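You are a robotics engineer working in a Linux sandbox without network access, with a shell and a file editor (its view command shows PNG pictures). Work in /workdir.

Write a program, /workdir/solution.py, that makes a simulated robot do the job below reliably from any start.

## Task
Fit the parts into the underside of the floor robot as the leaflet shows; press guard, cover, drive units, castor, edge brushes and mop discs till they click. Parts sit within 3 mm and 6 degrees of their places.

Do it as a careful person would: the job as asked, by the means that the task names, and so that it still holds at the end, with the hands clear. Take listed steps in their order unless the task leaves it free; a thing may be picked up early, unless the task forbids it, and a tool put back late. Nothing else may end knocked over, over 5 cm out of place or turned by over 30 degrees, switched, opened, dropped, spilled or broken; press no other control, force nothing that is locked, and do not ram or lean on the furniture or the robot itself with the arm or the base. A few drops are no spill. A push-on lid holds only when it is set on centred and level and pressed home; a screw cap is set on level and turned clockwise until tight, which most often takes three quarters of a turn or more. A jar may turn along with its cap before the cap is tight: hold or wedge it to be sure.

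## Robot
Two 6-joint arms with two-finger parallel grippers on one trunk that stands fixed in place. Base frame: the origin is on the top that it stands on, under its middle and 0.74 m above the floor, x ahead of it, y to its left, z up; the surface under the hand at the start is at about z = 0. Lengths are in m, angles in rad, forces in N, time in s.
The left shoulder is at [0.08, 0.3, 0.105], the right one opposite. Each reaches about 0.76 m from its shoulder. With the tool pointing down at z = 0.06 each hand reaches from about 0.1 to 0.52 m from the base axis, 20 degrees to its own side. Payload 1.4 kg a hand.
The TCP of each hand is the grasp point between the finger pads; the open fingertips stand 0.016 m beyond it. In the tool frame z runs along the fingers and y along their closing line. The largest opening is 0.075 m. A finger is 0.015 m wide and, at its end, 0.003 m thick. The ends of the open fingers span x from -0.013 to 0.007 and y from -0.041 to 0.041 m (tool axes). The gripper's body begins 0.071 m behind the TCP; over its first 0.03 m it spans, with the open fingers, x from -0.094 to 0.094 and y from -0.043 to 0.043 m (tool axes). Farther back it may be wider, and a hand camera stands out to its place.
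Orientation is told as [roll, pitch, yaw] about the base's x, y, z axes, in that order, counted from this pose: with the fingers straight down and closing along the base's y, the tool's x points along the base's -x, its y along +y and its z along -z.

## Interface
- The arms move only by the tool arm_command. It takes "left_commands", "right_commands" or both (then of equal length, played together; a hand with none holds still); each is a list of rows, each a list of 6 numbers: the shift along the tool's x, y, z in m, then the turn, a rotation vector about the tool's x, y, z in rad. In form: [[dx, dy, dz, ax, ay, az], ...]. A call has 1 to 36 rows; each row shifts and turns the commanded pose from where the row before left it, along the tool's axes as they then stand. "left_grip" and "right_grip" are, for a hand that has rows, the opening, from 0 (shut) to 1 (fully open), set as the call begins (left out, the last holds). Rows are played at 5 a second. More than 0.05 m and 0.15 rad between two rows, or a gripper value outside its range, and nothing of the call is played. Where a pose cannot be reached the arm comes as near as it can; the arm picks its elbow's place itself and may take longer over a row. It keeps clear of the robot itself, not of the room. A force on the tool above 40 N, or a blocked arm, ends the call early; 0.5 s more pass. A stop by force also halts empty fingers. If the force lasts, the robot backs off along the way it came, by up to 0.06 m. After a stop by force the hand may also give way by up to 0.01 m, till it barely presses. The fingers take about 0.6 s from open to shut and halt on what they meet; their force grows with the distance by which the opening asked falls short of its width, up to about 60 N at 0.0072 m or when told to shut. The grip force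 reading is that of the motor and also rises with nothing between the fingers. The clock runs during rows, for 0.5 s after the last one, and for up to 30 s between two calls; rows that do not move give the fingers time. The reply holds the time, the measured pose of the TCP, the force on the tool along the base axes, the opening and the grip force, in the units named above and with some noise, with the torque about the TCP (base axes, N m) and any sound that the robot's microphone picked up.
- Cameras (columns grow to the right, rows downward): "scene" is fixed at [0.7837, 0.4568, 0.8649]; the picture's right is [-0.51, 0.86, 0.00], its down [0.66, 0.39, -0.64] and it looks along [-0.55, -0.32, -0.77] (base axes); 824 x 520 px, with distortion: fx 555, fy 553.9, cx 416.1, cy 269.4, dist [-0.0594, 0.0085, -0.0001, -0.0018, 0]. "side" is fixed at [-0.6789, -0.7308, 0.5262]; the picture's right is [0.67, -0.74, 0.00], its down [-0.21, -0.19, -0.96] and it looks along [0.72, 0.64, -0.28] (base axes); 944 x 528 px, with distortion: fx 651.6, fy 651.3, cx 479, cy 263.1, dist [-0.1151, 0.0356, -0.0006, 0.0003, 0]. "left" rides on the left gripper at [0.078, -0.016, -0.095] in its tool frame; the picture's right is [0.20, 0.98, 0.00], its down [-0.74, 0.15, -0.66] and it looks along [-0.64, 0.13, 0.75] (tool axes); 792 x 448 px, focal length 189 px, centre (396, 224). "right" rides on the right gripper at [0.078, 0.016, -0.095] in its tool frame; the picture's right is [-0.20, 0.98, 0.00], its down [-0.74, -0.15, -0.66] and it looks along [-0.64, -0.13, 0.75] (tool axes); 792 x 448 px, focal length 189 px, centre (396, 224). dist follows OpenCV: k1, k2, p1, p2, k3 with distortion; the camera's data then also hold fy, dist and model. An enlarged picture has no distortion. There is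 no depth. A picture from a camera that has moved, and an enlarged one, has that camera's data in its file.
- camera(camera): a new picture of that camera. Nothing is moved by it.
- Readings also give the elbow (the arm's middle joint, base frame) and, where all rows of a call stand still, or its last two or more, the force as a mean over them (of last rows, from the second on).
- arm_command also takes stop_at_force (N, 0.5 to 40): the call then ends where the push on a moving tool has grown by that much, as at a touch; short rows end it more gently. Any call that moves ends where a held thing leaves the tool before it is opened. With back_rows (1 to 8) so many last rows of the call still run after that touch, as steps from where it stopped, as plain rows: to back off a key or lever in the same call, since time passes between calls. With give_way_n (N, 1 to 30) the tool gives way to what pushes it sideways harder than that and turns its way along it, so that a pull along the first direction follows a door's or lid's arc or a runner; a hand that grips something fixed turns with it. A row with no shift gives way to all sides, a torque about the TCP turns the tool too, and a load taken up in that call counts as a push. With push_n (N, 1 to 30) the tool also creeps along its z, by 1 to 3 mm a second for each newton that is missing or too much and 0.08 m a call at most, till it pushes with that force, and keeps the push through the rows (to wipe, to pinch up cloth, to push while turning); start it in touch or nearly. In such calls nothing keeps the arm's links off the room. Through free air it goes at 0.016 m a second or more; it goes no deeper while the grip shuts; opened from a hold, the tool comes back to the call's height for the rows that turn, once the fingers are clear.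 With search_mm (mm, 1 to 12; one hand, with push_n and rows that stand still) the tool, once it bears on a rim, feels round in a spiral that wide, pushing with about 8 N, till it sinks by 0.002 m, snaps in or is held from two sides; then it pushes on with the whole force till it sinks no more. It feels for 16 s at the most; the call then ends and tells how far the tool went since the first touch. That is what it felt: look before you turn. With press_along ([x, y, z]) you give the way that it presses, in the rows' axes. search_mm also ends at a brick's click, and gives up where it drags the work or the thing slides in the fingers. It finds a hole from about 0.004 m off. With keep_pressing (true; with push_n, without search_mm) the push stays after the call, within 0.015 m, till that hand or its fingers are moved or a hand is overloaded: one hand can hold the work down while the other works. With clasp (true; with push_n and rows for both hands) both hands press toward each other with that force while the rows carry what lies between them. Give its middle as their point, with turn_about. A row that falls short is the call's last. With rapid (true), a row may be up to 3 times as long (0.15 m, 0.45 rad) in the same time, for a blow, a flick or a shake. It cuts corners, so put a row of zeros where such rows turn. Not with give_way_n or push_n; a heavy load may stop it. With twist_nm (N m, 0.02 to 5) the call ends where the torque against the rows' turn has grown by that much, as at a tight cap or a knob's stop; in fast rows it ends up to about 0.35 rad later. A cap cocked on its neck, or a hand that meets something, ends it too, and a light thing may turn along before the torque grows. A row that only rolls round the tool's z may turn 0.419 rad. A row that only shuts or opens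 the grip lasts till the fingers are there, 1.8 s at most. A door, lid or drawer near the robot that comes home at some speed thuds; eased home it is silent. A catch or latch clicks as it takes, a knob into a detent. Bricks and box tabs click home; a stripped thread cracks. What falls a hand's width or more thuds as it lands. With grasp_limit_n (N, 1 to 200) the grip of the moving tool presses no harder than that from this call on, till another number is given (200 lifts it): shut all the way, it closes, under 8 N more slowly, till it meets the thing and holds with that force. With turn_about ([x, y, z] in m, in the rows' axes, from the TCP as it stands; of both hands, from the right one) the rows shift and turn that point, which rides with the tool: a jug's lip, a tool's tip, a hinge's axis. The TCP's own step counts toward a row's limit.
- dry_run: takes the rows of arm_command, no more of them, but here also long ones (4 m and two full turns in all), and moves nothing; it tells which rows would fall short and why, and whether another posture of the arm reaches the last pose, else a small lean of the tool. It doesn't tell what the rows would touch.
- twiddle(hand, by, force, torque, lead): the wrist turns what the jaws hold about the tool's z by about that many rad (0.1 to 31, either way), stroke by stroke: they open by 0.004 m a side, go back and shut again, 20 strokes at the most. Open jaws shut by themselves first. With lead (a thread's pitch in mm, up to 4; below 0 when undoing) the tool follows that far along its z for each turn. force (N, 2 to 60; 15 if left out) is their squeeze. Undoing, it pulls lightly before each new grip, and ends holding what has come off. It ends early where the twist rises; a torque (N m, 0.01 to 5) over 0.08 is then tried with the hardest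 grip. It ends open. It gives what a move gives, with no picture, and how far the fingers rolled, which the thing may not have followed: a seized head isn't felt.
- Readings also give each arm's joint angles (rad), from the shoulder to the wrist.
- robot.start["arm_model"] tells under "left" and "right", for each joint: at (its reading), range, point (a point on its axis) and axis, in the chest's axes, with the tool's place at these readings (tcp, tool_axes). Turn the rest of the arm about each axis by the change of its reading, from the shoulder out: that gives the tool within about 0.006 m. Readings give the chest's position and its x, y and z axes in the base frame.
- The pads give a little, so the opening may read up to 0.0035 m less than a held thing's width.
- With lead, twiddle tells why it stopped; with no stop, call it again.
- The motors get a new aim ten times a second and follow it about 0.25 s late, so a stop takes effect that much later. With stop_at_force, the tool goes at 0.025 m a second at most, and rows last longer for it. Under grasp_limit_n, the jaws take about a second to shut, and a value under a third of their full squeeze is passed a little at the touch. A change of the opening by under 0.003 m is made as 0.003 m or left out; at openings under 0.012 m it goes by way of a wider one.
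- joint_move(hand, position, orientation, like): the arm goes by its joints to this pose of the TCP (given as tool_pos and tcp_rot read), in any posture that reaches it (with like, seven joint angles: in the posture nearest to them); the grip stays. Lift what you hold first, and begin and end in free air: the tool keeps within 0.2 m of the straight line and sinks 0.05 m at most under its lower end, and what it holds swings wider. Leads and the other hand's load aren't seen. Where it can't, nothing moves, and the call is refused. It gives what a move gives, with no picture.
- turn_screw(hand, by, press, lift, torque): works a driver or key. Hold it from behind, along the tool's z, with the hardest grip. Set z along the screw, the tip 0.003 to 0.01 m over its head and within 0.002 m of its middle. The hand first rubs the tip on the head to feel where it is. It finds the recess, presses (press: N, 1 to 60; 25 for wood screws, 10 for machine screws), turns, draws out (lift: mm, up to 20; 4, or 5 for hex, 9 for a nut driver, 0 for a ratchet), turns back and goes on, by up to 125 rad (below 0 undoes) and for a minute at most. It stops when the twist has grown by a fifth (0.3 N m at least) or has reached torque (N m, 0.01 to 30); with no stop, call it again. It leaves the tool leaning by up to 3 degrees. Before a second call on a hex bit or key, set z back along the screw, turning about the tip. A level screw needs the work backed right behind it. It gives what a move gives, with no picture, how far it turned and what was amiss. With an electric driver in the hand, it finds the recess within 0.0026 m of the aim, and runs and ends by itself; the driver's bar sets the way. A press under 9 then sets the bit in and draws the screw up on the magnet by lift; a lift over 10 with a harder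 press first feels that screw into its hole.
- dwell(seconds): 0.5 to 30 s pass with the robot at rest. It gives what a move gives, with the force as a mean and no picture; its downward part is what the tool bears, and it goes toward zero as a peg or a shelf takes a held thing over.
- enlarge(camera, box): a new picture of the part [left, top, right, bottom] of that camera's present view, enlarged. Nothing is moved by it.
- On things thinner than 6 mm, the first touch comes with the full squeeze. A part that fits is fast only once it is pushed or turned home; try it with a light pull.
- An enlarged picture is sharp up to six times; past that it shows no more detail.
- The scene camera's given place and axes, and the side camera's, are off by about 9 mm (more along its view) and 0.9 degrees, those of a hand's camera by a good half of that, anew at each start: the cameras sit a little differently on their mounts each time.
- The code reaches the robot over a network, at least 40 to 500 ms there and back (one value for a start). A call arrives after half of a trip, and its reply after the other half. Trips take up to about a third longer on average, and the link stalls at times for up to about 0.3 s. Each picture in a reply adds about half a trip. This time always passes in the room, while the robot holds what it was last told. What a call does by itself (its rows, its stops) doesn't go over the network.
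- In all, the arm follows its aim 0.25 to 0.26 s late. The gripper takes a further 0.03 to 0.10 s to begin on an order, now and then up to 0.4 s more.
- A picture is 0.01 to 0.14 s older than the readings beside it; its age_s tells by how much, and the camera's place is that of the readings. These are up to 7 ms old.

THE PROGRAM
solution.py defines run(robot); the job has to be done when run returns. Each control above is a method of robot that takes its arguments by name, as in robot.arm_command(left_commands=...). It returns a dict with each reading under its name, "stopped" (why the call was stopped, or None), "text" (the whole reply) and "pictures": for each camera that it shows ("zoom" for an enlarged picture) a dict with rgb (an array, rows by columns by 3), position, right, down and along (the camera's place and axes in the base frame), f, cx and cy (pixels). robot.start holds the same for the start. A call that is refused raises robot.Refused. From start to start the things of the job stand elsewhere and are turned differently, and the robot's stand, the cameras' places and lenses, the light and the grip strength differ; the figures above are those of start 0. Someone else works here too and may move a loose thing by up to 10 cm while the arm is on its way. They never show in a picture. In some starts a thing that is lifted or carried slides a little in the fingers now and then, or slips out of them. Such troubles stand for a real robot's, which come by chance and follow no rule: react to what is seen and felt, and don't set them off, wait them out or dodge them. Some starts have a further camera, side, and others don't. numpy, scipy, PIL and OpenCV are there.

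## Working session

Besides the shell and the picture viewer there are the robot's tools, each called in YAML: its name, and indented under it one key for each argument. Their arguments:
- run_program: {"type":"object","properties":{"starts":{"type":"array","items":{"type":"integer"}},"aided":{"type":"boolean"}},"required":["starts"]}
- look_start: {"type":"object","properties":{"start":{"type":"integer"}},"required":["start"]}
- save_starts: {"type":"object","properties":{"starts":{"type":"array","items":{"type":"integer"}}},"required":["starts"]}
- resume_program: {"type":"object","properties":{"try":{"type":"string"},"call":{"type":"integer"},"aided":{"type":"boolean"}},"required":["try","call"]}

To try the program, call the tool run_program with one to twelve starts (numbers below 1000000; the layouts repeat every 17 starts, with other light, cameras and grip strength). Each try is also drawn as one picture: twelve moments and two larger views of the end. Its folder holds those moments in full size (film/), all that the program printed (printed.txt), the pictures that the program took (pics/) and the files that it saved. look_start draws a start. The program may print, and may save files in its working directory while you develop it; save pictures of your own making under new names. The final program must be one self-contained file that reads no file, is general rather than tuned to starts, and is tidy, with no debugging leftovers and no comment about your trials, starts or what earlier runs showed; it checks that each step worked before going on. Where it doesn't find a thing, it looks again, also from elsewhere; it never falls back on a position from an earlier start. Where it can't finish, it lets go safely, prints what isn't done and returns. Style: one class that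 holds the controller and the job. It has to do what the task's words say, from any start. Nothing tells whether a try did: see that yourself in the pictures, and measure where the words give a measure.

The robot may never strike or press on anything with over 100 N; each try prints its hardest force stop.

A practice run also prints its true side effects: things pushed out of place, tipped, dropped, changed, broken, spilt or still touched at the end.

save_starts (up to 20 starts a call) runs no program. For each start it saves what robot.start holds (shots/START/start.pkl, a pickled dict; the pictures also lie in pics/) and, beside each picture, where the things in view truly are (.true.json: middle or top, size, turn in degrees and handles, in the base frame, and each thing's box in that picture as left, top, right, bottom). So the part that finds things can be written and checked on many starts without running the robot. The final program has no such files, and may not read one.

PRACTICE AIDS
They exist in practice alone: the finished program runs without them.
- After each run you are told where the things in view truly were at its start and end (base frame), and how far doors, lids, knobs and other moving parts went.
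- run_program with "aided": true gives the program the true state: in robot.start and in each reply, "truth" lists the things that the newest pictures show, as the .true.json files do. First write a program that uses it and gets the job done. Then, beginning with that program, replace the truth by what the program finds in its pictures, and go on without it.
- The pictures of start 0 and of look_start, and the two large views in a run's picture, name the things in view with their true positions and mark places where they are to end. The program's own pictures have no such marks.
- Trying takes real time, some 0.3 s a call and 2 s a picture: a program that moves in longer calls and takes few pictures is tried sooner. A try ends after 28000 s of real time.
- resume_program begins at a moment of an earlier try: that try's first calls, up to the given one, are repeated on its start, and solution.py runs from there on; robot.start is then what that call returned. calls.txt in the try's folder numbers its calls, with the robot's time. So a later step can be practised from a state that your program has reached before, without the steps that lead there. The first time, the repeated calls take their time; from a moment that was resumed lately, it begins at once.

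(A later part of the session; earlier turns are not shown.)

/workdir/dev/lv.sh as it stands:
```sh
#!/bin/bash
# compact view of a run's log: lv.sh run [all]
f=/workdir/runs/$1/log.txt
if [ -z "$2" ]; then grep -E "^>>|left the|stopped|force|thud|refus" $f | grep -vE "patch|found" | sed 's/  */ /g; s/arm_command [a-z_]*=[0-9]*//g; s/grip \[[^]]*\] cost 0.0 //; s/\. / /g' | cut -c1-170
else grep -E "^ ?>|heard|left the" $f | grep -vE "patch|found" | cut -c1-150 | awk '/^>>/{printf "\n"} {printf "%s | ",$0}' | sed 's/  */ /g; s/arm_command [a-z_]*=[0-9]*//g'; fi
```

run_program:
  starts: [120,123,124,126,135,125]

```text
start 120: the program ran to its end; ended at 1453 s after 572 calls; force stops 0; side effects: none; picture: runs/025_start120/film.png
truly, at the start (base frame, m): floor robot middle [0.337, -0.132, 0.049], turned -91.0 degrees; brush roller middle [0.5, 0.19, 0.025], turned -109.0 degrees; battery pack middle [0.297, 0.083, 0.028], turned -91.0 degrees; dust box middle [0.334, -0.329, 0.029], turned -179.0 degrees; filter cassette middle [0.454, -0.394, 0.022], turned -27.0 degrees; roller guard middle [0.373, 0.137, 0.019], turned -91.0 degrees; battery cover middle [0.167, 0.085, 0.017], turned 18.0 degrees; drive unit middle [0.426, -0.324, 0.039], turned -91.0 degrees; edge brush middle [0.293, 0.221, 0.023], turned -118.0 degrees; mop disc middle [0.223, -0.467, 0.023], turned -178.0 degrees; drive unit middle [0.495, -0.511, 0.024], turned -9.0 degrees; edge brush middle [0.186, 0.249, 0.023], turned 122.0 degrees; mop disc middle [0.137, -0.443, 0.011], turned 72.0 degrees; ball castor middle [0.309, -0.425, 0.026], turned 59.0 degrees; scrubbing disc middle [-0.013, -0.44, -0.212], turned -90.0 degrees; scrubbing disc middle [-0.013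, -0.35, -0.212], turned -90.0 degrees
truly, at the end (base frame, m): floor robot middle [0.337, -0.132, 0.049], turned -91.0 degrees; brush roller middle [0.335, -0.133, 0.076], turned -91.0 degrees; battery pack middle [0.405, -0.133, 0.066], turned -91.0 degrees; dust box middle [0.334, -0.329, 0.029], turned -179.0 degrees; filter cassette middle [0.454, -0.394, 0.022], turned -27.0 degrees; roller guard middle [0.335, -0.132, 0.081], turned -91.0 degrees; battery cover middle [0.166, 0.085, 0.017], turned 18.0 degrees; drive unit middle [0.427, -0.324, 0.039], turned -91.0 degrees; edge brush middle [0.293, 0.221, 0.023], turned -118.0 degrees; mop disc middle [0.223, -0.467, 0.023], turned -178.0 degrees; drive unit middle [0.495, -0.511, 0.024], turned -9.0 degrees; edge brush middle [0.186, 0.249, 0.023], turned 122.0 degrees; mop disc middle [0.137, -0.443, 0.011], turned 72.0 degrees; ball castor middle [0.31, -0.424, 0.026], turned 60.0 degrees
truly, parts that move: teal card box right front ear turns from 90 (shut) to 0 (open) degrees: -0 at the start, -0 to -0 on the way, -0 at the end; teal card box right side turns from 90 (shut) to 0 (open) degrees: 0 at the start, 0 to 0 on the way, 0 at the end; teal card box right lid wing turns from 90 (shut) to 0 (open) degrees: 0 at the start, 0 to 0 on the way, 0 at the end; teal card box right back ear turns from 90 (shut) to 0 (open) degrees: 0 at the start, 0 to 0 on the way, 0 at the end
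Trying again: the brush roller is not where it was.
Trying again: no arm can bring the battery cover to its place.
Trying again: no arm can bring the battery cover to its place.
Trying again: no arm can bring the battery cover to its place.
Trying again: no arm can bring the battery cover to its place.
Trying again: no arm can bring the battery cover to its place.
Trying again: no arm can bring the battery cover to its place.
Trying again: no arm can bring the battery cover to its place.
Trying again: no arm can bring the battery cover to its place.
Trying again: no arm can bring the battery cover to its place.
Trying again: no arm can bring the battery cover to its place.
Trying again: no arm can bring the battery cover to its place.
Trying again: no arm can bring the battery cover to its place.
Trying again: no arm can bring the battery cover to its place.
Trying again: no arm can bring the battery cover to its place.
Trying again: no arm can bring the battery cover to its place.
Trying again: no arm can bring the battery cover to its place.
Stopping: the battery cover could not be fitted.
Not fitted: battery cover, drive unit, drive unit, castor, dust box, filter, edge brush, edge brush, mop disc, mop disc.
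real 971

start 123: the program ran to its end; ended at 875 s after 324 calls; force stops 0; side effects: none; picture: runs/025_start123/film.png
truly, at the start (base frame, m): floor robot middle [0.339, 0.09, 0.049], turned -90.0 degrees; brush roller middle [0.444, 0.361, 0.028], turned -90.0 degrees; battery pack middle [0.295, 0.305, 0.028], turned -90.0 degrees; dust box middle [0.327, -0.12, 0.029], turned -90.0 degrees; filter cassette middle [0.385, -0.209, 0.022], turned -96.0 degrees; roller guard middle [0.367, 0.402, 0.019], turned 86.0 degrees; battery cover middle [0.02, 0.159, 0.006], turned -113.0 degrees; drive unit middle [0.432, -0.099, 0.039], turned -90.0 degrees; edge brush middle [0.286, 0.436, 0.023], turned 77.0 degrees; mop disc middle [0.143, -0.219, 0.011], turned -110.0 degrees; drive unit middle [0.466, -0.151, 0.026], turned 74.0 degrees; edge brush middle [0.175, 0.46, 0.023], turned -58.0 degrees; mop disc middle [0.24, -0.138, 0.023], turned 76.0 degrees; ball castor middle [0.508, -0.345, 0.014], turned -71.0 degrees; floor robot board middle [0.331, 0.09, 0.006], turned -90.0 degrees; floor robot leaflet middle [0.605, 0.07, 0.133], turned -90.0 degrees
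truly, at the end (base frame, m): floor robot middle [0.339, 0.09, 0.049], turned -90.0 degrees; brush roller middle [0.337, 0.09, 0.076], turned -90.0 degrees; battery pack middle [0.407, 0.091, 0.066], turned -90.0 degrees; dust box middle [0.327, -0.12, 0.029], turned -90.0 degrees; filter cassette middle [0.385, -0.209, 0.022], turned -96.0 degrees; roller guard middle [0.337, 0.09, 0.081], turned -89.0 degrees; battery cover middle [0.02, 0.159, 0.006], turned -113.0 degrees; drive unit middle [0.432, -0.099, 0.039], turned -90.0 degrees; edge brush middle [0.286, 0.436, 0.023], turned 77.0 degrees; mop disc middle [0.143, -0.219, 0.011], turned -110.0 degrees; drive unit middle [0.466, -0.151, 0.026], turned 74.0 degrees; edge brush middle [0.175, 0.46, 0.023], turned -58.0 degrees; mop disc middle [0.24, -0.138, 0.023], turned 76.0 degrees; ball castor middle [0.508, -0.345, 0.014], turned -71.0 degrees; grey goods tray middle [0.082, -0.23, -0.099], turned -90.0 degrees
truly, parts that move: teal card box right side turns from 90 (shut) to 0 (open) degrees: 0 at the start, 0 to 0 on the way, 0 at the end; teal card box right lid wing turns from 90 (shut) to 0 (open) degrees: 0 at the start, 0 to 0 on the way, 0 at the end; teal card box right front ear turns from 90 (shut) to 0 (open) degrees: -0 at the start, -0 to -0 on the way, -0 at the end; teal card box right back ear turns from 90 (shut) to 0 (open) degrees: 0 at the start, 0 to 0 on the way, 0 at the end
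Trying again: the battery is not where it was.
Trying again: the left arm has no free way.
Trying again: the left arm has no free way.
Trying again: the left arm has no free way.
Trying again: the left arm has no free way.
Trying again: the left arm has no free way.
Trying again: the left arm has no free way.
Trying again: the left arm has no free way.
Trying again: the left arm has no free way.
Trying again: the left arm has no free way.
Trying again: the left arm has no free way.
Trying again: the left arm has no free way.
Trying again: the left arm has no free way.
Trying again: the left arm has no free way.
Trying again: the left arm has no free way.
Trying again: the left arm has no free way.
Trying again: the left arm has no free way.
Stopping: the battery cover could not be fitted.
Not fitted: battery cover, drive unit, drive unit, castor, dust box, filter, edge brush, edge brush, mop disc, mop disc.
real 600

start 124: the program ran to its end; ended at 1561 s after 636 calls; force stops 1, the hardest at 40 N; side effects: none; picture: runs/025_start124/film.png
truly, at the start (base frame, m): floor robot middle [0.343, -0.23, 0.049], turned -90.0 degrees; brush roller middle [0.45, 0.04, 0.028], turned -90.0 degrees; battery pack middle [0.29, 0.014, 0.028], turned 12.0 degrees; dust box middle [0.361, -0.416, 0.029], turned 90.0 degrees; filter cassette middle [0.376, -0.502, 0.022], turned -109.0 degrees; roller guard middle [0.374, 0.078, 0.019], turned 95.0 degrees; battery cover middle [0.165, -0.007, 0.016], turned -17.0 degrees; drive unit middle [0.435, -0.42, 0.039], turned -90.0 degrees; edge brush middle [0.287, 0.1, 0.023], turned -90.0 degrees; mop disc middle [0.128, -0.479, 0.011], turned 54.0 degrees; drive unit middle [0.322, -0.625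, 0.026], turned -87.0 degrees; edge brush middle [0.136, 0.093, 0.011], turned 149.0 degrees; mop disc middle [0.223, -0.474, 0.023], turned -40.0 degrees; ball castor middle [0.61, -0.57, 0.014], turned -3.0 degrees; floor robot board middle [0.335, -0.23, 0.006], turned -90.0 degrees; floor robot leaflet middle [0.605, -0.23, 0.133], turned -90.0 degrees
truly, at the end (base frame, m): floor robot middle [0.343, -0.23, 0.049], turned -90.0 degrees; brush roller middle [0.341, -0.23, 0.076], turned -90.0 degrees; battery pack middle [0.411, -0.23, 0.066], turned -90.0 degrees; dust box middle [0.361, -0.416, 0.029], turned 90.0 degrees; filter cassette middle [0.376, -0.502, 0.022], turned -109.0 degrees; roller guard middle [0.341, -0.23, 0.081], turned 90.0 degrees; battery cover middle [0.411, -0.23, 0.08], turned -91.0 degrees; drive unit middle [0.339, -0.338, 0.077], turned -90.0 degrees; edge brush middle [0.261, 0.109, 0.023], turned -87.0 degrees; mop disc middle [0.128, -0.479, 0.011], turned 54.0 degrees; drive unit middle [0.339, -0.122, 0.077], turned 90.0 degrees; edge brush middle [0.136, 0.093, 0.011], turned 149.0 degrees; mop disc middle [0.223, -0.474, 0.023], turned -40.0 degrees; ball castor middle [0.61, -0.496, 0.014], turned 162.0 degrees; floor robot board middle [0.335, -0.23, 0.006], turned -90.0 degrees
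Trying again: the brush roller is not where it was.
Trying again: no arm can bring the battery cover to its place.
Trying again: the castor is not where it was.
Trying again: the right arm has no free way.
Trying again: no arm can bring the castor to its place.
Trying again: no arm can bring the castor to its place.
Trying again: no arm can bring the castor to its place.
Trying again: no arm can bring the castor to its place.
Trying again: no arm can bring the castor to its place.
Trying again: no arm can bring the castor to its place.
Trying again: no arm can bring the castor to its place.
Trying again: no arm can bring the castor to its place.
Trying again: no arm can bring the castor to its place.
Trying again: no arm can bring the castor to its place.
Trying again: no arm can bring the castor to its place.
Trying again: no arm can bring the castor to its place.
Trying again: no arm can bring the castor to its place.
Trying again: no arm can bring the castor to its place.
Stopping: the castor could not be fitted.
Not fitted: castor, dust box, filter, edge brush, edge brush, mop disc, mop disc.
real 1024

start 126: the program ran to its end; ended at 2174 s after 1094 calls; force stops 0; side effects: none; picture: runs/025_start126/film.png
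truly, at the start (base frame, m): floor robot middle [0.343, -0.23, 0.049], turned -90.0 degrees; brush roller middle [0.465, 0.099, 0.028], turned -63.0 degrees; battery pack middle [0.3, -0.015, 0.028], turned -90.0 degrees; dust box middle [0.33, -0.44, 0.029], turned -90.0 degrees; filter cassette middle [0.316, -0.626, 0.02], turned 25.0 degrees; roller guard middle [0.375, 0.04, 0.019], turned -90.0 degrees; battery cover middle [0.135, -0.03, 0.012], turned 32.0 degrees; drive unit middle [0.401, -0.436, 0.026], turned -171.0 degrees; edge brush middle [0.287, 0.1, 0.023], turned -90.0 degrees; mop disc middle [0.129, -0.487, 0.011], turned 80.0 degrees; drive unit middle [0.511, -0.489, 0.022], turned 0.0 degrees; edge brush middle [0.132, 0.119, 0.011], turned -35.0 degrees; mop disc middle [0.224, -0.506, 0.023], turned -47.0 degrees; ball castor middle [0.433, -0.599, 0.026], turned -7.0 degrees; floor robot board middle [0.335, -0.23, 0.006], turned -90.0 degrees; floor robot leaflet middle [0.605, -0.23, 0.133], turned -90.0 degrees
truly, at the end (base frame, m): floor robot middle [0.343, -0.23, 0.049], turned -90.0 degrees; brush roller middle [0.341, -0.23, 0.076], turned -90.0 degrees; battery pack middle [0.411, -0.23, 0.066], turned -90.0 degrees; dust box middle [0.328, -0.44, 0.029], turned -89.0 degrees; filter cassette middle [0.316, -0.631, 0.018], turned 23.0 degrees; roller guard middle [0.341, -0.23, 0.081], turned -90.0 degrees; battery cover middle [0.411, -0.23, 0.08], turned -90.0 degrees; drive unit middle [0.339, -0.338, 0.077], turned 90.0 degrees; edge brush middle [0.287, 0.1, 0.023], turned -90.0 degrees; mop disc middle [0.129, -0.487, 0.011], turned 80.0 degrees; drive unit middle [0.339, -0.122, 0.077], turned 90.0 degrees;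 edge brush middle [0.132, 0.119, 0.011], turned -35.0 degrees; mop disc middle [0.224, -0.506, 0.023], turned -46.0 degrees; ball castor middle [0.459, -0.23, 0.074], turned 148.0 degrees; floor robot board middle [0.335, -0.23, 0.006], turned -90.0 degrees
Trying again: the right arm has no free way.
Trying again: the right arm has no free way.
Trying again: the right arm has no free way.
Trying again: the right arm has no free way.
Trying again: the right arm has no free way.
Trying again: the right arm has no free way.
Trying again: the right arm has no free way.
Trying again: the right arm has no free way.
Trying again: the drive unit is not held as it should be.
Trying again: the right arm has no free way.
Trying again: the right arm has no free way.
Trying again: the right arm has no free way.
Trying again: no arm can bring the castor to its place.
Trying again: no arm can bring the castor to its place.
Trying again: no arm can bring the castor to its place.
Trying again: no arm can bring the castor to its place.
Trying again: no arm can bring the castor to its place.
Trying again: no arm can bring the castor to its place.
Trying again: no arm can bring the castor to its place.
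Trying again: no arm can bring the castor to its place.
Trying again: no arm can bring the castor to its place.
Trying again: no arm can bring the castor to its place.
Trying again: no arm can bring the castor to its place.
Trying again: no arm can bring the castor to its place.
Trying again: no arm can bring the castor to its place.
Trying again: no arm can bring the castor to its place.
Stopping: the castor could not be fitted.
Not fitted: castor, dust box, filter, edge brush, edge brush, mop disc, mop disc.
real 1292

start 135: the program ran to its end; ended at 4151 s after 1204 calls; force stops 0; side effects: none; picture: runs/025_start135/film.png
truly, at the start (base frame, m): floor robot middle [0.343, -0.23, 0.049], turned -90.0 degrees; brush roller middle [0.5, 0.107, 0.026], turned 132.0 degrees; battery pack middle [0.303, 0.046, 0.028], turned -67.0 degrees; dust box middle [0.33, -0.44, 0.029], turned -90.0 degrees; filter cassette middle [0.351, -0.617, 0.022], turned 42.0 degrees; roller guard middle [0.375, 0.04, 0.019], turned -90.0 degrees; battery cover middle [0.143, -0.034, 0.013], turned 154.0 degrees; drive unit middle [0.456, -0.418, 0.026], turned 35.0 degrees; edge brush middle [0.292, 0.138, 0.023], turned -82.0 degrees; mop disc middle [0.139, -0.523, 0.011], turned -41.0 degrees; drive unit middle [0.444, -0.635, 0.023], turned -90.0 degrees; edge brush middle [0.205, 0.112, 0.023], turned 54.0 degrees; mop disc middle [0.253, -0.564, 0.023], turned 140.0 degrees; ball castor middle [0.385, -0.517, 0.026], turned 114.0 degrees; floor robot board middle [0.335, -0.23, 0.006], turned -90.0 degrees
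truly, at the end (base frame, m): floor robot middle [0.343, -0.23, 0.049], turned -90.0 degrees; brush roller middle [0.237, -0.03, 0.028], turned 98.0 degrees; battery pack middle [0.303, 0.046, 0.028], turned -67.0 degrees; dust box middle [0.33, -0.44, 0.029], turned -90.0 degrees; filter cassette middle [0.351, -0.617, 0.022], turned 42.0 degrees; roller guard middle [0.375, 0.04, 0.019], turned -90.0 degrees; battery cover middle [0.143, -0.034, 0.013], turned 154.0 degrees; drive unit middle [0.456, -0.418, 0.026], turned 36.0 degrees; edge brush middle [0.292, 0.138, 0.023], turned -82.0 degrees; mop disc middle [0.139, -0.523, 0.011], turned -41.0 degrees; drive unit middle [0.444, -0.635, 0.023], turned -90.0 degrees; edge brush middle [0.205, 0.112, 0.023], turned 54.0 degrees; mop disc middle [0.253, -0.564, 0.023], turned 140.0 degrees; ball castor middle [0.385, -0.517, 0.026], turned 114.0 degrees; floor robot board middle [0.335, -0.23, 0.006], turned -90.0 degrees
Trying again: a castor was not found.
Trying again: a castor was not found.
Trying again: a castor was not found.
Trying again: the left arm was stopped on its way.
Trying again: the fingers do not get around the brush roller.
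Trying again: the fingers do not get around the brush roller.
Trying again: the fingers do not get around the brush roller.
Trying again: the fingers do not get around the brush roller.
Trying again: the fingers do not get around the brush roller.
Trying again: the fingers do not get around the brush roller.
Trying again: the fingers do not get around the brush roller.
Trying again: the fingers do not get around the brush roller.
Trying again: the fingers do not get around the brush roller.
Trying again: the fingers do not get around the brush roller.
Trying again: the fingers do not get around the brush roller.
Trying again: the fingers do not get around the brush roller.
Stopping: the brush roller could not be fitted.
Not fitted: brush roller, roller guard, battery, battery cover, drive unit, drive unit, castor, dust box, filter, edge brush, edge brush, mop disc, mop disc.
real 1833

start 125: the program ran to its end; ended at 3029 s after 1339 calls; force stops 1, the hardest at 40 N; side effects: none; picture: runs/025_start125/film.png
truly, at the start (base frame, m): floor robot middle [0.342, 0.193, 0.049], turned -90.0 degrees; brush roller middle [0.498, 0.512, 0.026], turned -58.0 degrees; battery pack middle [0.302, 0.43, 0.028], turned 77.0 degrees; dust box middle [0.33, -0.017, 0.029], turned -90.0 degrees; filter cassette middle [0.359, -0.139, 0.022], turned 104.0 degrees; roller guard middle [0.373, 0.463, 0.019], turned -90.0 degrees; battery cover middle [0.133, 0.429, 0.012], turned -26.0 degrees; drive unit middle [0.458, 0.013, 0.026], turned 58.0 degrees; edge brush middle [0.285, 0.523, 0.023], turned -90.0 degrees; mop disc middle [0.141, -0.033, 0.011], turned 106.0 degrees; drive unit middle [0.485, -0.159, 0.026], turned -50.0 degrees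; edge brush middle [0.15, 0.54, 0.013], turned 8.0 degrees; mop disc middle [0.165, -0.154, 0.019], turned -110.0 degrees; ball castor middle [0.298, -0.091, 0.026], turned 77.0 degrees; teal card box right front ear middle [-0.027, 0.363, -0.103], turned to -0.0 degrees (shut 90.0, open 0.0); thumb nut middle [-0.028, 0.505, -0.22], turned -90.0 degrees
truly, at the end (base frame, m): floor robot middle [0.342, 0.193, 0.049], turned -90.0 degrees; brush roller middle [0.34, 0.193, 0.076], turned -90.0 degrees; battery pack middle [0.409, 0.193, 0.066], turned 90.0 degrees; dust box middle [0.261, 0.192, 0.067], turned -90.0 degrees; filter cassette middle [0.261, 0.193, 0.084], turned 90.0 degrees; roller guard middle [0.34, 0.193, 0.081], turned -90.0 degrees; battery cover middle [0.41, 0.193, 0.08], turned 90.0 degrees; drive unit middle [0.338, 0.085, 0.077], turned 90.0 degrees; edge brush middle [0.432, 0.105, 0.085], turned 61.0 degrees; mop disc middle [0.26, 0.123, 0.085], turned 105.0 degrees; drive unit middle [0.337, 0.301, 0.077], turned -89.0 degrees; edge brush middle [0.422, 0.285, 0.085], turned -165.0 degrees; mop disc middle [0.259, 0.261, 0.085], turned -50.0 degrees; ball castor middle [0.458, 0.193, 0.073], turned -145.0 degrees; floor robot board middle [0.334, 0.193, 0.006], turned -90.0 degrees; teal card box right front ear middle [-0.027, 0.363, -0.103], turned to -0.0 degrees (shut 90.0, open 0.0)
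truly, parts that move: teal card box right front ear turns from 90 (shut) to 0 (open) degrees: -0 at the start, -0 to -0 on the way, -0 at the end; teal card box right back ear turns from 90 (shut) to 0 (open) degrees: 0 at the start, 0 to 0 on the way, 0 at the end; teal card box right side turns from 90 (shut) to 0 (open) degrees: 0 at the start, 0 to 0 on the way, 0 at the end
Trying again: a castor was not found.
Trying again: the left arm has no free way.
Trying again: the fingers do not get around the mop disc.
Trying again: the mop disc is not where it was.
/workdir/dev/../tmp/all_7bcdff.py:486: RuntimeWarning: overflow encountered in multiply
  view.cache["distances"] = np.stack([np.minimum(cv2.distanceTransform(
Trying again: the mop disc is not where it was.
Trying again: the mop disc is not where it was.
Trying again: the mop disc is not where it was.
Trying again: the mop disc is not where it was.
Trying again: the mop disc is not where it was.
Trying again: the mop disc is not where it was.
Trying again: the mop disc is not where it was.
Trying again: no arm can bring the mop disc to its place.
All parts are fitted.
real 1586
```

```bash
cd /workdir; for r in 120 123 124; do echo == $r; dev/lv.sh 025_start$r | uniq -f 2 | head -32; done; grep found runs/025_start120/log.txt | cut -c1-70 | paste - - -
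```

```text
== 120
>> 219 brush roller left grip [ 2 -1 1 5 10 -0.] cost 1.2 total 5.6 from [487 174 5.] tilt 10 to [330 360 0.] tilt 0
>> 225 TROUBLE the brush roller is not where it was
>> 239 brush roller left grip [ 5 -1 -0 46 -8 172.] cost 1.1 total 5.9 from [546 137 1.] tilt 5 to [420 360 0.] tilt 0
>> 262 brush roller left total 2.1 from [420 360 0.] tilt 0 to seat
>> 298 roller guard left total 2.7 from [364 123 9.] tilt 1 to seat
>> 488 battery right total 1.6 from [286 73 11.] tilt 1 to seat
>> 524 TROUBLE no arm can bring the battery cover to its place
== 123
>> 138 brush roller left total 1.2 from [450 371 11.] tilt 1 to seat
>> 167 roller guard left grip [ 0 1 1 -5 0 0.] cost 2.3 total 7.4 from [373 413 8.] tilt 6 to [390 360 12.] tilt 0
>> 191 roller guard left total 1.2 from [390 360 12.] tilt 0 to seat
>> 229 battery left total 1.2 from [300 318 9.] tilt 1 to seat
>> 237 TROUBLE the battery is not where it was
>> 247 battery left total 1.2 from [348 357 7.] tilt 1 to seat
>> 276 battery cover left grip [ 9 2 0 -30 11 163.] cost 2.1 total 7.5 from [ 22 178 4.] tilt 1 to [330 360 12.] tilt 0
>> 276 TROUBLE the left arm has no free way
>> 280 battery cover left grip [ 9 2 0 -30 11 163.] cost 2.1 total 7.5 from [ 22 178 4.] tilt 1 to [330 360 12.] tilt 0
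>> 280 TROUBLE the left arm has no free way
>> 283 battery cover left grip [ 9 2 0 -30 11 163.] cost 2.1 total 7.5 from [ 22 178 4.] tilt 1 to [330 360 12.] tilt 0
>> 283 TROUBLE the left arm has no free way
>> 286 battery cover left grip [ 9 2 0 -30 11 163.] cost 2.1 total 7.5 from [ 22 178 4.] tilt 1 to [330 360 12.] tilt 0
>> 286 TROUBLE the left arm has no free way
>> 289 battery cover left grip [ 9 2 0 -30 11 163.] cost 2.1 total 7.5 from [ 22 178 4.] tilt 1 to [330 360 12.] tilt 0
>> 289 TROUBLE the left arm has no free way
>> 292 battery cover left grip [ 9 2 0 -30 11 163.] cost 2.1 total 7.5 from [ 22 178 4.] tilt 1 to [330 360 12.] tilt 0
>> 292 TROUBLE the left arm has no free way
>> 295 battery cover left grip [ 9 2 0 -30 11 163.] cost 2.1 total 7.5 from [ 22 178 4.] tilt 1 to [330 360 12.] tilt 0
>> 295 TROUBLE the left arm has no free way
>> 298 battery cover left grip [ 9 2 0 -30 11 163.] cost 2.1 total 7.5 from [ 22 178 4.] tilt 1 to [330 360 12.] tilt 0
>> 298 TROUBLE the left arm has no free way
>> 301 battery cover left grip [ 9 2 0 -30 11 163.] cost 2.1 total 7.5 from [ 22 178 4.] tilt 1 to [330 360 12.] tilt 0
>> 301 TROUBLE the left arm has no free way
>> 304 battery cover left grip [ 9 2 0 -30 11 163.] cost 2.1 total 7.5 from [ 22 178 4.] tilt 1 to [330 360 12.] tilt 0
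>> 304 TROUBLE the left arm has no free way
>> 307 battery cover left grip [ 9 2 0 -30 11 163.] cost 2.1 total 7.5 from [ 22 178 4.] tilt 1 to [330 360 12.] tilt 0
>> 307 TROUBLE the left arm has no free way
>> 310 battery cover left grip [ 9 2 0 -30 11 163.] cost 2.1 total 7.5 from [ 22 178 4.] tilt 1 to [330 360 12.] tilt 0
>> 310 TROUBLE the left arm has no free way
>> 313 battery cover left grip [ 9 2 0 -30 11 163.] cost 2.1 total 7.5 from [ 22 178 4.] tilt 1 to [330 360 12.] tilt 0
>> 313 TROUBLE the left arm has no free way
== 124
>> 138 brush roller right total 2.0 from [457 52 9.] tilt 2 to seat
152  z 33.2 F [-0.2, -0.1, 0.1] op 0.0469 0.1 stopped in row 4 (right hand): the force on the tool passed its limit at 40 N (the readings are from after the stop); the co
>> 159 TROUBLE the brush roller is not where it was
>> 177 brush roller right total 1.4 from [488 37 9.] tilt 4 to seat
>> 209 roller guard left grip [ -0 0 4 0 0 180.] cost 2.4 total 7.9 from [377 83 7.] tilt 3 to [390 40 12.] tilt 0
>> 213 roller guard right total 2.0 from [362 84 10.] tilt 4 to seat
>> 263 battery right total 1.2 from [299 15 8.] tilt 0 to seat
>> 297 battery cover right total 2.3 from [180 -5 10.] tilt 14 to seat
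>> 311 TROUBLE no arm can bring the battery cover to its place
>> 331 battery cover right total 1.2 from [175 -14 12.] tilt 17 to seat
>> 382 drive unit right total 1.1 from [ 475 -410 12.] tilt 1 to seat
>> 430 drive unit right total 5.4 from [ 362 -600 23.] tilt 90 to [253 -17 26.] tilt 90
>> 434 drive unit right total 5.6 from [ 368 -609 33.] tilt 96 to [253 -17 26.] tilt 90
>> 437 drive unit right grip [ -9 0 -14 -84 -84 59.] cost 0.4 total 6.4 from [ 365 -611 30.] tilt 108 to [ 120 -106 14.] tilt 90
>> 467 drive unit left grip [ 7 0 -4 35 35 85.] cost 0.4 total 4.4 from [ 120 -106 14.] tilt 90 to [240 -0 12.] tilt 0
>> 495 drive unit right total 1.1 from [240 -0 12.] tilt 0 to seat
>> 541 castor right grip [ -6 12 -10 -102 48 94.] cost 1.2 total 7.9 from [ 661 -527 12.] tilt 91 to [ 150 -143 14.] tilt 90
>> 547 TROUBLE the castor is not where it was
>> 560 castor right grip [ -6 12 -7 -88 41 104.] cost 1.4 total 8.3 from [ 673 -460 14.] tilt 91 to [251 20 26.] tilt 90
>> 577 castor right total 4.7 from [ 673 -459 61.] tilt 93 to [150 23 14.] tilt 90
>> 577 TROUBLE the right arm has no free way
>> 595 TROUBLE no arm can bring the castor to its place
>> 219 found drive unit [ 488. -538.    9.] 66 0.73	>> 219 found battery [286.  73.  11.] 1 0.71	>> 219 found battery cover [168.  70.   7.] 18 0.71
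>> 219 found edge brush [294. 205.  14.] 2 0.71	>> 219 found roller guard [364. 123.   9.] 1 0.7	>> 219 found filter [ 430. -414.    9.] 1 0.67
>> 219 found dust box [ 311. -344.   10.] 1 0.66	>> 219 found castor [ 261. -423.   22.] 90 0.65	>> 219 found edge brush [171. 231.  13.] 3 0.64
>> 219 found mop disc [ 194. -479.   13.] 1 0.63	>> 219 found mop disc [ 107. -444.   -3.] 5 0.6	>> 219 found drive unit [ 402. -340.   11.] 0 0.57
>> 219 found brush roller [487. 174.   5.] 10 0.57	>> 239 found brush roller [546. 137.   1.] 5 0.63	
```

```bash
cd /workdir; dev/lv.sh 025_start120 all | grep "298 roller" | sed 's/| > [0-9]* //g; s/miss /m/g' | cut -c1-4200; echo; for r in 126 135 125; do echo == $r; dev/lv.sh 025_start$r | grep -v "total [12]\..* to seat" | awk '{k=$0; sub(/^>> [0-9]+/,"",k); if(!(k in s)) print; s[k]=1}' | head -32; done
```

```text
>> 298 roller guard left grip [ -5. 0. 1. 0. -30. 0.] cost 0.0 total 2.7 from [364. 123. 9.] tilt 1 to seat m[ -1.7 -4.1 -23.9 -0.1 1.2 -0. ] m[-1.4 1.7 -0.2 0.5 0.1 -0.1] m[ 1.8 -2.9 1.3 -0.6 -0.5 -0.1] m[-0. -0. 0.5 0. 0.1 -0.1] dipped [-1.1 0.6 -1. 0.3 0.2 -0.1] m[ 0.5 -1.6 -7.7 2.8 -0. -0.1] m[-0.1 -2.5 3.2 0.4 -0.2 -0.2] m[-0.7 0.6 0.2 0. 0.1 0. ] dipped [ 0.2 0.1 0.3 0.2 0.2 -0. ] m[ 0.4 -1. -5.3 3. 0.2 -0. ] m[ 0.3 -1.8 2.5 -0.4 -0.4 -0.1] m[ 0.3 -0.5 3.3 0.3 -0.3 0. ] dipped [-0.5 1. -1.8 -0.2 0.4 -0.1] m[ -1.6 -1.2 -12.3 3.5 1.1 -0.2] m[ 0.1 -4.7 1.5 0.5 -1.1 0.1] m[ -0.9 0.4 -12.5 2. 0.8 -0.2] m[ 0.9 -2.2 0.5 0.1 -0.3 -0. ] dipped [-1.3 3.4 1.7 0.2 0.5 -0.1] m[-0.1 -2.3 -8.4 4.4 0.5 0.1] m[ 1.1 -7.1 2.5 0.7 1.6 -0.6] | 424  z 100.9 F [0.6, 1.6, 18.8] op 0.0479 40.9 heard: snap m[ 0. -1. 10.4 0.1 0.2 0.2] m[ 0. -1. 10.4 0.1 0.1 0.2] dipped [ 0.9 1.2 -5.7 -0.2 -0.2 -0.2] down [-0.2 0.6 -0.3 -0. -0.2 -0.2] seated [-0.1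 1.1 0.9 -0.1 0.1 -0.2] seated [ 0. -1.2 1.3 0.2 0.2 -0.1] seated [-0. -1.1 1.3 0.1 0.1 -0.1] | 

== 126
>> 144 brush roller left total 2.3 from [461 105 6.] tilt 2 to [210 -0 12.] tilt 0
>> 313 drive unit right grip [ 7 0 -4 35 35 85.] cost 0.4 total 4.4 from [ 420 -426 25.] tilt 90 to [120 -80 0.] tilt 0
>> 339 TROUBLE the right arm has no free way
>> 357 drive unit right grip [ 7 0 -4 35 35 85.] cost 0.4 total 4.4 from [ 416 -427 24.] tilt 90 to [120 -80 0.] tilt 0
>> 400 drive unit right grip [ 7 0 -4 35 35 85.] cost 0.4 total 4.4 from [ 415 -428 25.] tilt 90 to [120 -80 0.] tilt 0
>> 444 drive unit right grip [ 7 0 -4 35 35 85.] cost 0.4 total 4.4 from [ 415 -428 26.] tilt 90 to [120 -80 0.] tilt 0
>> 481 drive unit right grip [ 7 0 -4 35 35 85.] cost 0.4 total 4.4 from [ 414 -427 25.] tilt 90 to [120 -80 0.] tilt 0
>> 517 drive unit right grip [ 7 0 -4 35 35 85.] cost 0.4 total 4.4 from [ 413 -426 26.] tilt 90 to [120 -80 0.] tilt 0
>> 556 drive unit right grip [ 7 0 -4 35 35 85.] cost 0.4 total 4.4 from [ 414 -426 26.] tilt 90 to [120 -80 0.] tilt 0
>> 596 drive unit right grip [ 7 0 -4 35 35 85.] cost 0.4 total 4.4 from [ 413 -425 24.] tilt 90 to [120 -80 0.] tilt 0
>> 635 drive unit right grip [ 7 0 -4 35 35 85.] cost 0.4 total 4.4 from [ 412 -421 25.] tilt 90 to [120 -80 0.] tilt 0
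656  z 76.0 F [-0.1, -0.6, -0.8] op 0.0 37.9 stopped in row 10 (right hand): the held thing left the tool; the commanded pose is now the measured one 
>> 656 TROUBLE the drive unit is not held as it should be
>> 671 drive unit right grip [ 7 0 -4 35 35 85.] cost 0.4 total 4.4 from [ 410 -420 25.] tilt 90 to [120 -80 0.] tilt 0
>> 702 drive unit right grip [ 7 0 -4 35 35 85.] cost 0.4 total 4.4 from [ 412 -419 25.] tilt 90 to [120 -80 0.] tilt 0
>> 735 drive unit right grip [ 7 0 -4 35 35 85.] cost 0.4 total 4.4 from [ 412 -422 24.] tilt 90 to [120 -80 0.] tilt 0
>> 752 drive unit right grip [20 -0 -3 27 31 86.] cost 0.4 total 3.0 from [ 407 -419 47.] tilt 80 to [210 -80 12.] tilt 0
>> 813 drive unit right grip [-11 7 -8 -35 -96 -29.] cost 2.2 total 10.7 from [ 483 -505 27.] tilt 100 to [236 40 26.] tilt 90
>> 838 drive unit right grip [ 7 0 -4 35 35 85.] cost 0.4 total 4.4 from [236 40 26.] tilt 90 to [120 -80 0.] tilt 0
>> 873 drive unit right grip [ 6 0 -3 31 31 86.] cost 0.4 total 4.1 from [226 34 21.] tilt 82 to [210 -80 12.] tilt 0
>> 952 castor right grip [ 3 13 -11 -92 -65 -78.] cost 1.6 total 8.4 from [ 427 -620 17.] tilt 93 to [120 -63 14.] tilt 90
>> 969 TROUBLE no arm can bring the castor to its place
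>> 988 castor right total 3.7 from [ 421 -619 33.] tilt 90 to [240 -40 12.] tilt 0
== 135
>> 962 brush roller left total 2.8 from [486 91 8.] tilt 18 to [210 -40 12.] tilt 0
>> 980 brush roller left total 2.4 from [478 91 41.] tilt 19 to [210 -40 12.] tilt 0
981  z 184.0 F [1.3, -0.3, 1.0] op 0.0 32.9 stopped in row 11 (left hand): the held thing left the tool; the commanded pose is now the measured one 
>> 981 TROUBLE the left arm was stopped on its way
>> 1009 TROUBLE the fingers do not get around the brush roller
== 125
>> 356 brush roller left grip [ -2 -1 1 16 8 -179.] cost 1.1 total 4.5 from [496 521 9.] tilt 8 to [210 400 12.] tilt 0
>> 409 roller guard left grip [-0 -0 4 0 0 0.] cost 2.0 total 6.3 from [374 471 8.] tilt 3 to [390 480 12.] tilt 0
>> 549 drive unit right grip [ 6 0 -3 31 31 86.] cost 0.4 total 4.9 from [ 506 -142 22.] tilt 90 to [210 40 12.] tilt 0
>> 643 drive unit left total 5.8 from [447 -4 28.] tilt 91 to [236 480 26.] tilt 90
>> 670 drive unit left grip [ 7 0 -4 35 35 85.] cost 0.4 total 4.4 from [236 480 26.] tilt 90 to [270 400 12.] tilt 0
>> 749 castor right total 4.8 from [272 -80 26.] tilt 90 to [ 221 -100 26.] tilt 90
>> 769 castor left total 3.8 from [ 221 -100 26.] tilt 90 to [120 120 0.] tilt 0
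>> 795 TROUBLE the left arm has no free way
>> 1097 TROUBLE the fingers do not get around the mop disc
>> 1108 TROUBLE the mop disc is not where it was
>> 1278 TROUBLE no arm can bring the mop disc to its place
1288  z 40.6 F [0.5, 1.5, -0.4] op 0.0611 0.1 stopped in row 3 (left hand): the force on the tool passed its limit at 40 N (the readings are from after the stop); the com
```

```bash
cd /workdir/runs; awk '{n=$1+0; if(n>0)c=n} c>=990 && c<=1010' 025_start135/log.txt | cut -c1-150; grep -E "patch|confirm" 025_start135/log.txt | sed -n '1,200p' | awk '/patch/{printf "%s:%s(%d) ",$2,$4,gsub(/\(/,"(")} /confirm/{printf "[c %s %s] ",$3,$7}' | cut -c1-2500; echo;  awk '{n=$1+0; if(n>0)c=n} c>=1085 && c<=1135' 025_start125/log.txt | grep -vE "enlarge|deck" | cut -c1-130 | head -50
```

```text
990 arm_command right_commands=36 z 173.3 F [1.9, 0.4, 0.9] op 0.0751 0.2  
991 arm_command right_commands=1 z 173.6 F [2.7, -1.0, -0.6] op 0.0751 0.1  
992 enlarge camera=right box=[  0  53 536 356]  
993 arm_command right_commands=14 z 221.7 F [-1.0, -1.6, -2.4] op 0.0751 0.1  
994 enlarge camera=right box=[121   0 549 242]  
>> 994 patch 0 [ 0.25 -0.01  0.  ] 2 [('brush rol', 0.47)]
995 arm_command right_commands=36 z 131.2 F [-0.4, 1.9, 1.2] op 0.0751 0.1  
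996 arm_command right_commands=8 z 125.8 F [1.2, 1.9, 1.1] op 0.0751 0.0  
997 enlarge camera=right box=[209   0 584 212]  
    confirm q 0.56 c 0.51 e 0.79 s 0.69 n 298 [ 0.7 -0.   0.6  0.6  0.6 -0.4]
>> 997 found brush roller [227. -39.  15.] 1 0.57
checkpoint c997 997
>> 997 brush roller right grip [0. 0. 0. 0. 0. 0.] cost 0.0 total 1.1 from [227. -39.  15.] tilt 1 to seat
998 arm_command right_commands=15 z 95.0 F [-0.4, -2.9, 0.2] op 0.0751 0.1  
999 arm_command right_commands=4 right_grip=0.627 z 94.6 F [-0.9, -2.0, -0.3] op 0.047 0.0  
1000 enlarge camera=right box=[139  13 578 261]  
    part q 0.50 c 0.45 e 0.74 s 0.65 n 297 [-0.2 -2.1 -0.  -1.  -0.  -0.5]
1001 arm_command right_commands=8 z 76.1 F [-0.3, 0.7, 0.9] op 0.047 0.1  
1002 arm_command right_commands=3 z 64.8 F [-0.9, -0.7, 0.0] op 0.047 0.0  
1003 arm_command right_commands=3 z 70.7 F [-1.4, -2.5, -0.9] op 0.047 0.1  
1004 arm_command right_commands=3 z 70.9 F [-0.5, 1.3, -0.3] op 0.047 0.0  
1005 arm_command right_commands=3 z 66.1 F [0.9, 2.0, 0.4] op 0.047 0.0  
1006 arm_command right_commands=3 z 66.0 F [-0.6, -0.2, -0.5] op 0.047 0.2  
1007 enlarge camera=right box=[167  59 562 283]  
    part q 0.54 c 0.52 e 0.75 s 0.65 n 296 [ 0.3 -0.2  0.3  0.2 -0.1  0.2]
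1008 arm_command right_commands=7 z 49.7 F [0.4, 0.7, 0.5] op 0.047 0.1  
1009 arm_command right_commands=7 z 82.1 F [0.7, -0.2, -1.5] op 0.047 0.2  
>> 1009 TROUBLE the fingers do not get around the brush roller
checkpoint c1009 1009
1010 arm_command right_commands=4 z 114.7 F [0.7, -0.2, -0.8] op 0.047 0.1  
67:0(4) 74:1(7) 80:2(9) 85:3(9) 90:4(10) 95:5(11) 99:6(12) 104:7(12) 110:8(13) [c 0.31 0.46] [c 0.38 0.49] [c 0.38 0.47] [c 0.35 0.43] [c 0.04 0.11] [c 0.10 0.30] 133:9(12) 139:10(12) 144:11(12) 149:12(12) 154:13(12) 158:14(12) 163:15(12) 169:16(12) 175:17(12) 183:18(12) 189:19(12) 194:20(12) 200:21(12) 206:22(12) 214:23(12) [c 0.08 0.40] [c 0.26 0.40] [c 0.18 0.22] [c 0.65 0.78] 234:24(11) 239:25(11) 244:26(11) 249:27(12) [c 0.40 0.51] [c 0.20 0.25] [c 0.12 0.27] 262:28(11) 267:29(12) [c 0.24 0.44] 274:30(12) [c 0.75 0.82] 283:31(12) 288:32(12) 293:33(13) [c 0.13 0.17] 301:34(13) [c 0.00 0.00] 308:35(12) 313:36(12) 317:37(12) 323:38(12) 329:39(12) 334:40(12) 340:41(12) 346:42(12) 353:43(12) 358:44(12) 364:45(12) 375:0(0) 383:1(1) [c 0.36 0.43] 390:2(1) [c 0.25 0.42] [c 0.11 0.34] 398:3(0) 403:4(0) 408:5(0) 412:6(1) [c 0.44 0.63] [c 0.09 0.35] 422:7(1) [c 0.10 0.23] [c 0.41 0.52] 433:8(0) 438:9(0) 444:10(1) [c 0.23 0.28] 453:11(0) 459:12(0) 465:13(0) 469:14(0) 474:15(0) 480:16(0) 485:17(0) 492:18(0) 498:19(0) 504:20(0) 510:21(0) 516:22(0) 523:23(0) 530:24(1) [c 0.26 0.30] 538:25(0) 543:26(0) 548:27(0) 554:28(0) 558:29(0) 563:30(0) 569:31(0) 574:32(0) 579:33(1) [c 0.26 0.40] 587:34(0) 594:35(0) 599:36(0) 604:37(0) 610:38(0) 617:39(0) 622:40(0) 627:41(0) 634:42(0) 640:43(0) 645:44(0) 651:45(0) 662:0(0) 669:1(1) [c 0.35 0.43] 676:2(1) [c 0.29 0.46] [c 0.10 0.31] 684:3(0) 689:4(0) 694:5(0) 698:6(1) [c 0.45 0.62] 705:7(0) 712:8(0) 717:9(0) 723:10(1) [c 0.25 0.30] 732:11(0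) 740:12(0) 746:13(0) 750:14(0) 755:15(1) [c 0.08 0.11] 763:16(0) 768:17(0) 775:18(0) 781:19(0) 787:20(0) 793:21(0) 799:22(0) 805:23(0) 812:24(1) [c 0.25 0.29] 820:25(0) 825:26(0) 831:27(0) 837:28(0) 841:29(0) 846:30(1) [c 0.11 0.22] [c 0.34 0.47] [c 0.11 0.48] 860:31(0) 865:32(0) 870:33(0) 875:34(0) 882:35(0) 887:36(0) 894:37(0) 900:38(0) 906:39(0) 914:40(0) 919:41(0) 925:42(0) 931:43(0) 935:44(0) 941:45(0) 952:0(0) 959:1(1) [c 0.67 0.75] 994:0(1) [c 0.56 0.79] 

1085 arm_command left_commands=4 left_grip=0.973 z 83.0 F [-0.1, 1.2, 0.7] op 0.0733 0.0  
    part q 0.41 c 0.47 e 0.59 s 0.21 n 174 [ 2.5 -3.1  0.9  0.1 -2.5  0.1]
    part q 0.51 c 0.58 e 0.67 s 0.38 n 170 [  0.2  -4.2   1.5   1.3 -12.5   0.4]
1088 arm_command left_commands=8 z 62.5 F [1.0, -0.6, 0.9] op 0.0733 0.2  left hand out of reach, approached as far as the arm can
1089 arm_command left_commands=3 z 62.3 F [0.5, -1.1, 1.1] op 0.0733 0.0  left hand out of reach, approached as far as the arm can
1090 arm_command left_commands=3 z 55.5 F [0.6, -0.2, -0.1] op 0.0733 0.1  
1091 arm_command left_commands=3 z 60.7 F [-0.6, 3.3, -0.4] op 0.0733 0.1  
1092 arm_command left_commands=3 z 60.9 F [0.5, 0.9, 0.7] op 0.0733 0.1  
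1093 arm_command left_commands=3 z 60.8 F [-0.6, 1.0, 0.0] op 0.0733 0.0  
    part q 0.52 c 0.66 e 0.64 s 0.30 n 174 [ 1.4 -0.  -0.1 -0.2 -0.2 -0. ]
    part q 0.51 c 0.62 e 0.65 s 0.33 n 174 [ 1.6  0.1  0.3 -0.7 -0.4 -0.1]
1096 arm_command left_commands=7 z 41.4 F [0.6, -0.9, 1.2] op 0.0733 0.0  
1097 arm_command left_commands=7 z 75.9 F [-0.1, 1.4, -1.0] op 0.0733 0.0  
>> 1097 TROUBLE the fingers do not get around the mop disc
checkpoint c1097 1097
1098 arm_command left_commands=10 z 101.3 F [-0.7, 0.7, -1.6] op 0.0733 0.0  left hand out of reach, approached as far as the arm 
1099 arm_command right_commands=10 z 314.3 F [-1.1, -0.5, -2.2] op 0.0363 0.1  
1100 arm_command right_commands=4 z 268.1 F [1.4, 0.5, 2.3] op 0.0363 0.1  
1101 arm_command left_commands=36 z 197.9 F [1.7, -1.1, 0.8] op 0.0733 0.0  
1102 arm_command left_commands=21 z 247.9 F [1.9, 0.8, 0.8] op 0.0733 0.2  
>> 1104 mop disc left grip [ -2.   0.   1.   0. -10.   0.] cost 0.0 total 1.2 from [ 166. -150.    8.] tilt 11 to seat
1105 arm_command left_commands=36 z 251.2 F [-1.2, 0.1, -1.7] op 0.0733 0.0  left hand out of reach, approached as far as the arm 
1106 arm_command left_commands=16 z 236.5 F [-2.1, -0.2, -2.9] op 0.0733 0.1  left hand out of reach, approached as far as the arm
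    part q 0.00 c 0.00 e 0.00 s 0.00 n 0 [ 0.  -0.1 -0.   0.  -0.   0. ]
    part q 0.00 c 0.00 e 0.00 s 0.00 n 0 [ 0.  -0.3 -0.   0.1 -0.   0. ]
>> 1108 TROUBLE the mop disc is not where it was
checkpoint c1108 1108
1109 arm_command left_commands=36 z 257.7 F [2.0, -0.1, 0.9] op 0.0733 0.1  left hand out of reach, approached as far as the arm c
1110 arm_command left_commands=2 z 257.3 F [1.9, 0.6, 2.0] op 0.0733 0.1  
checkpoint c1112 1112
1113 arm_command left_commands=19 z 256.9 F [-0.7, 0.9, -1.0] op 0.0733 0.0  left hand out of reach, approached as far as the arm 
1114 arm_command right_commands=20 z 150.1 F [0.0, -0.7, 0.3] op 0.0363 0.1  
1115 arm_command right_commands=4 right_grip=1.0 z 149.6 F [0.1, -0.4, 0.5] op 0.075 0.1  
1117 arm_command left_commands=29 z 288.8 F [-2.4, -0.6, -2.3] op 0.0733 0.0  left hand out of reach, approached as far as the arm
1118 arm_command right_commands=4 z 180.0 F [-0.9, 0.1, -2.4] op 0.075 0.0  
1119 arm_command right_commands=36 z 122.5 F [1.7, 1.7, 0.7] op 0.075 0.1  
1120 arm_command right_commands=15 z 131.4 F [0.0, 0.8, 0.7] op 0.075 0.0  
>> 1121 patch 0 [ 0.17 -0.15  0.  ] 2 [('mop disc', 0.71)]
>> 1121 found mop disc [ 166. -148.   11.] 19 0.71
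checkpoint c1121 1121
>> 1121 mop disc left grip [ -2.   0.   1.   0. -10.   0.] cost 0.0 total 1.1 from [ 166. -148.   11.] tilt 19 to seat
1122 arm_command right_commands=36 z 250.3 F [1.1, 1.3, -1.6] op 0.075 0.1  
1123 arm_command right_commands=9 z 266.5 F [0.4, -0.2, -0.5] op 0.075 0.0  
1124 arm_command left_commands=36 z 292.6 F [-4.5, -0.4, -2.6] op 0.0733 0.0  left hand out of reach, approached as far as the arm
1125 arm_command left_commands=36 z 302.1 F [-2.7, 0.2, -1.2] op 0.0733 0.0  left hand out of reach, approached as far as the arm 
1126 arm_command left_commands=6 z 279.8 F [1.8, -0.4, 1.6] op 0.0733 0.1  
    part q 0.00 c 0.00 e 0.00 s 0.00 n 0 [-0.1 -0.1 -0.  -0.  -0.  -0. ]
    part q 0.00 c 0.00 e 0.00 s 0.00 n 0 [ 0.1 -0.3 -0.  -0.   0.  -0. ]
>> 1128 TROUBLE the mop disc is not where it was
checkpoint c1128 1128
```

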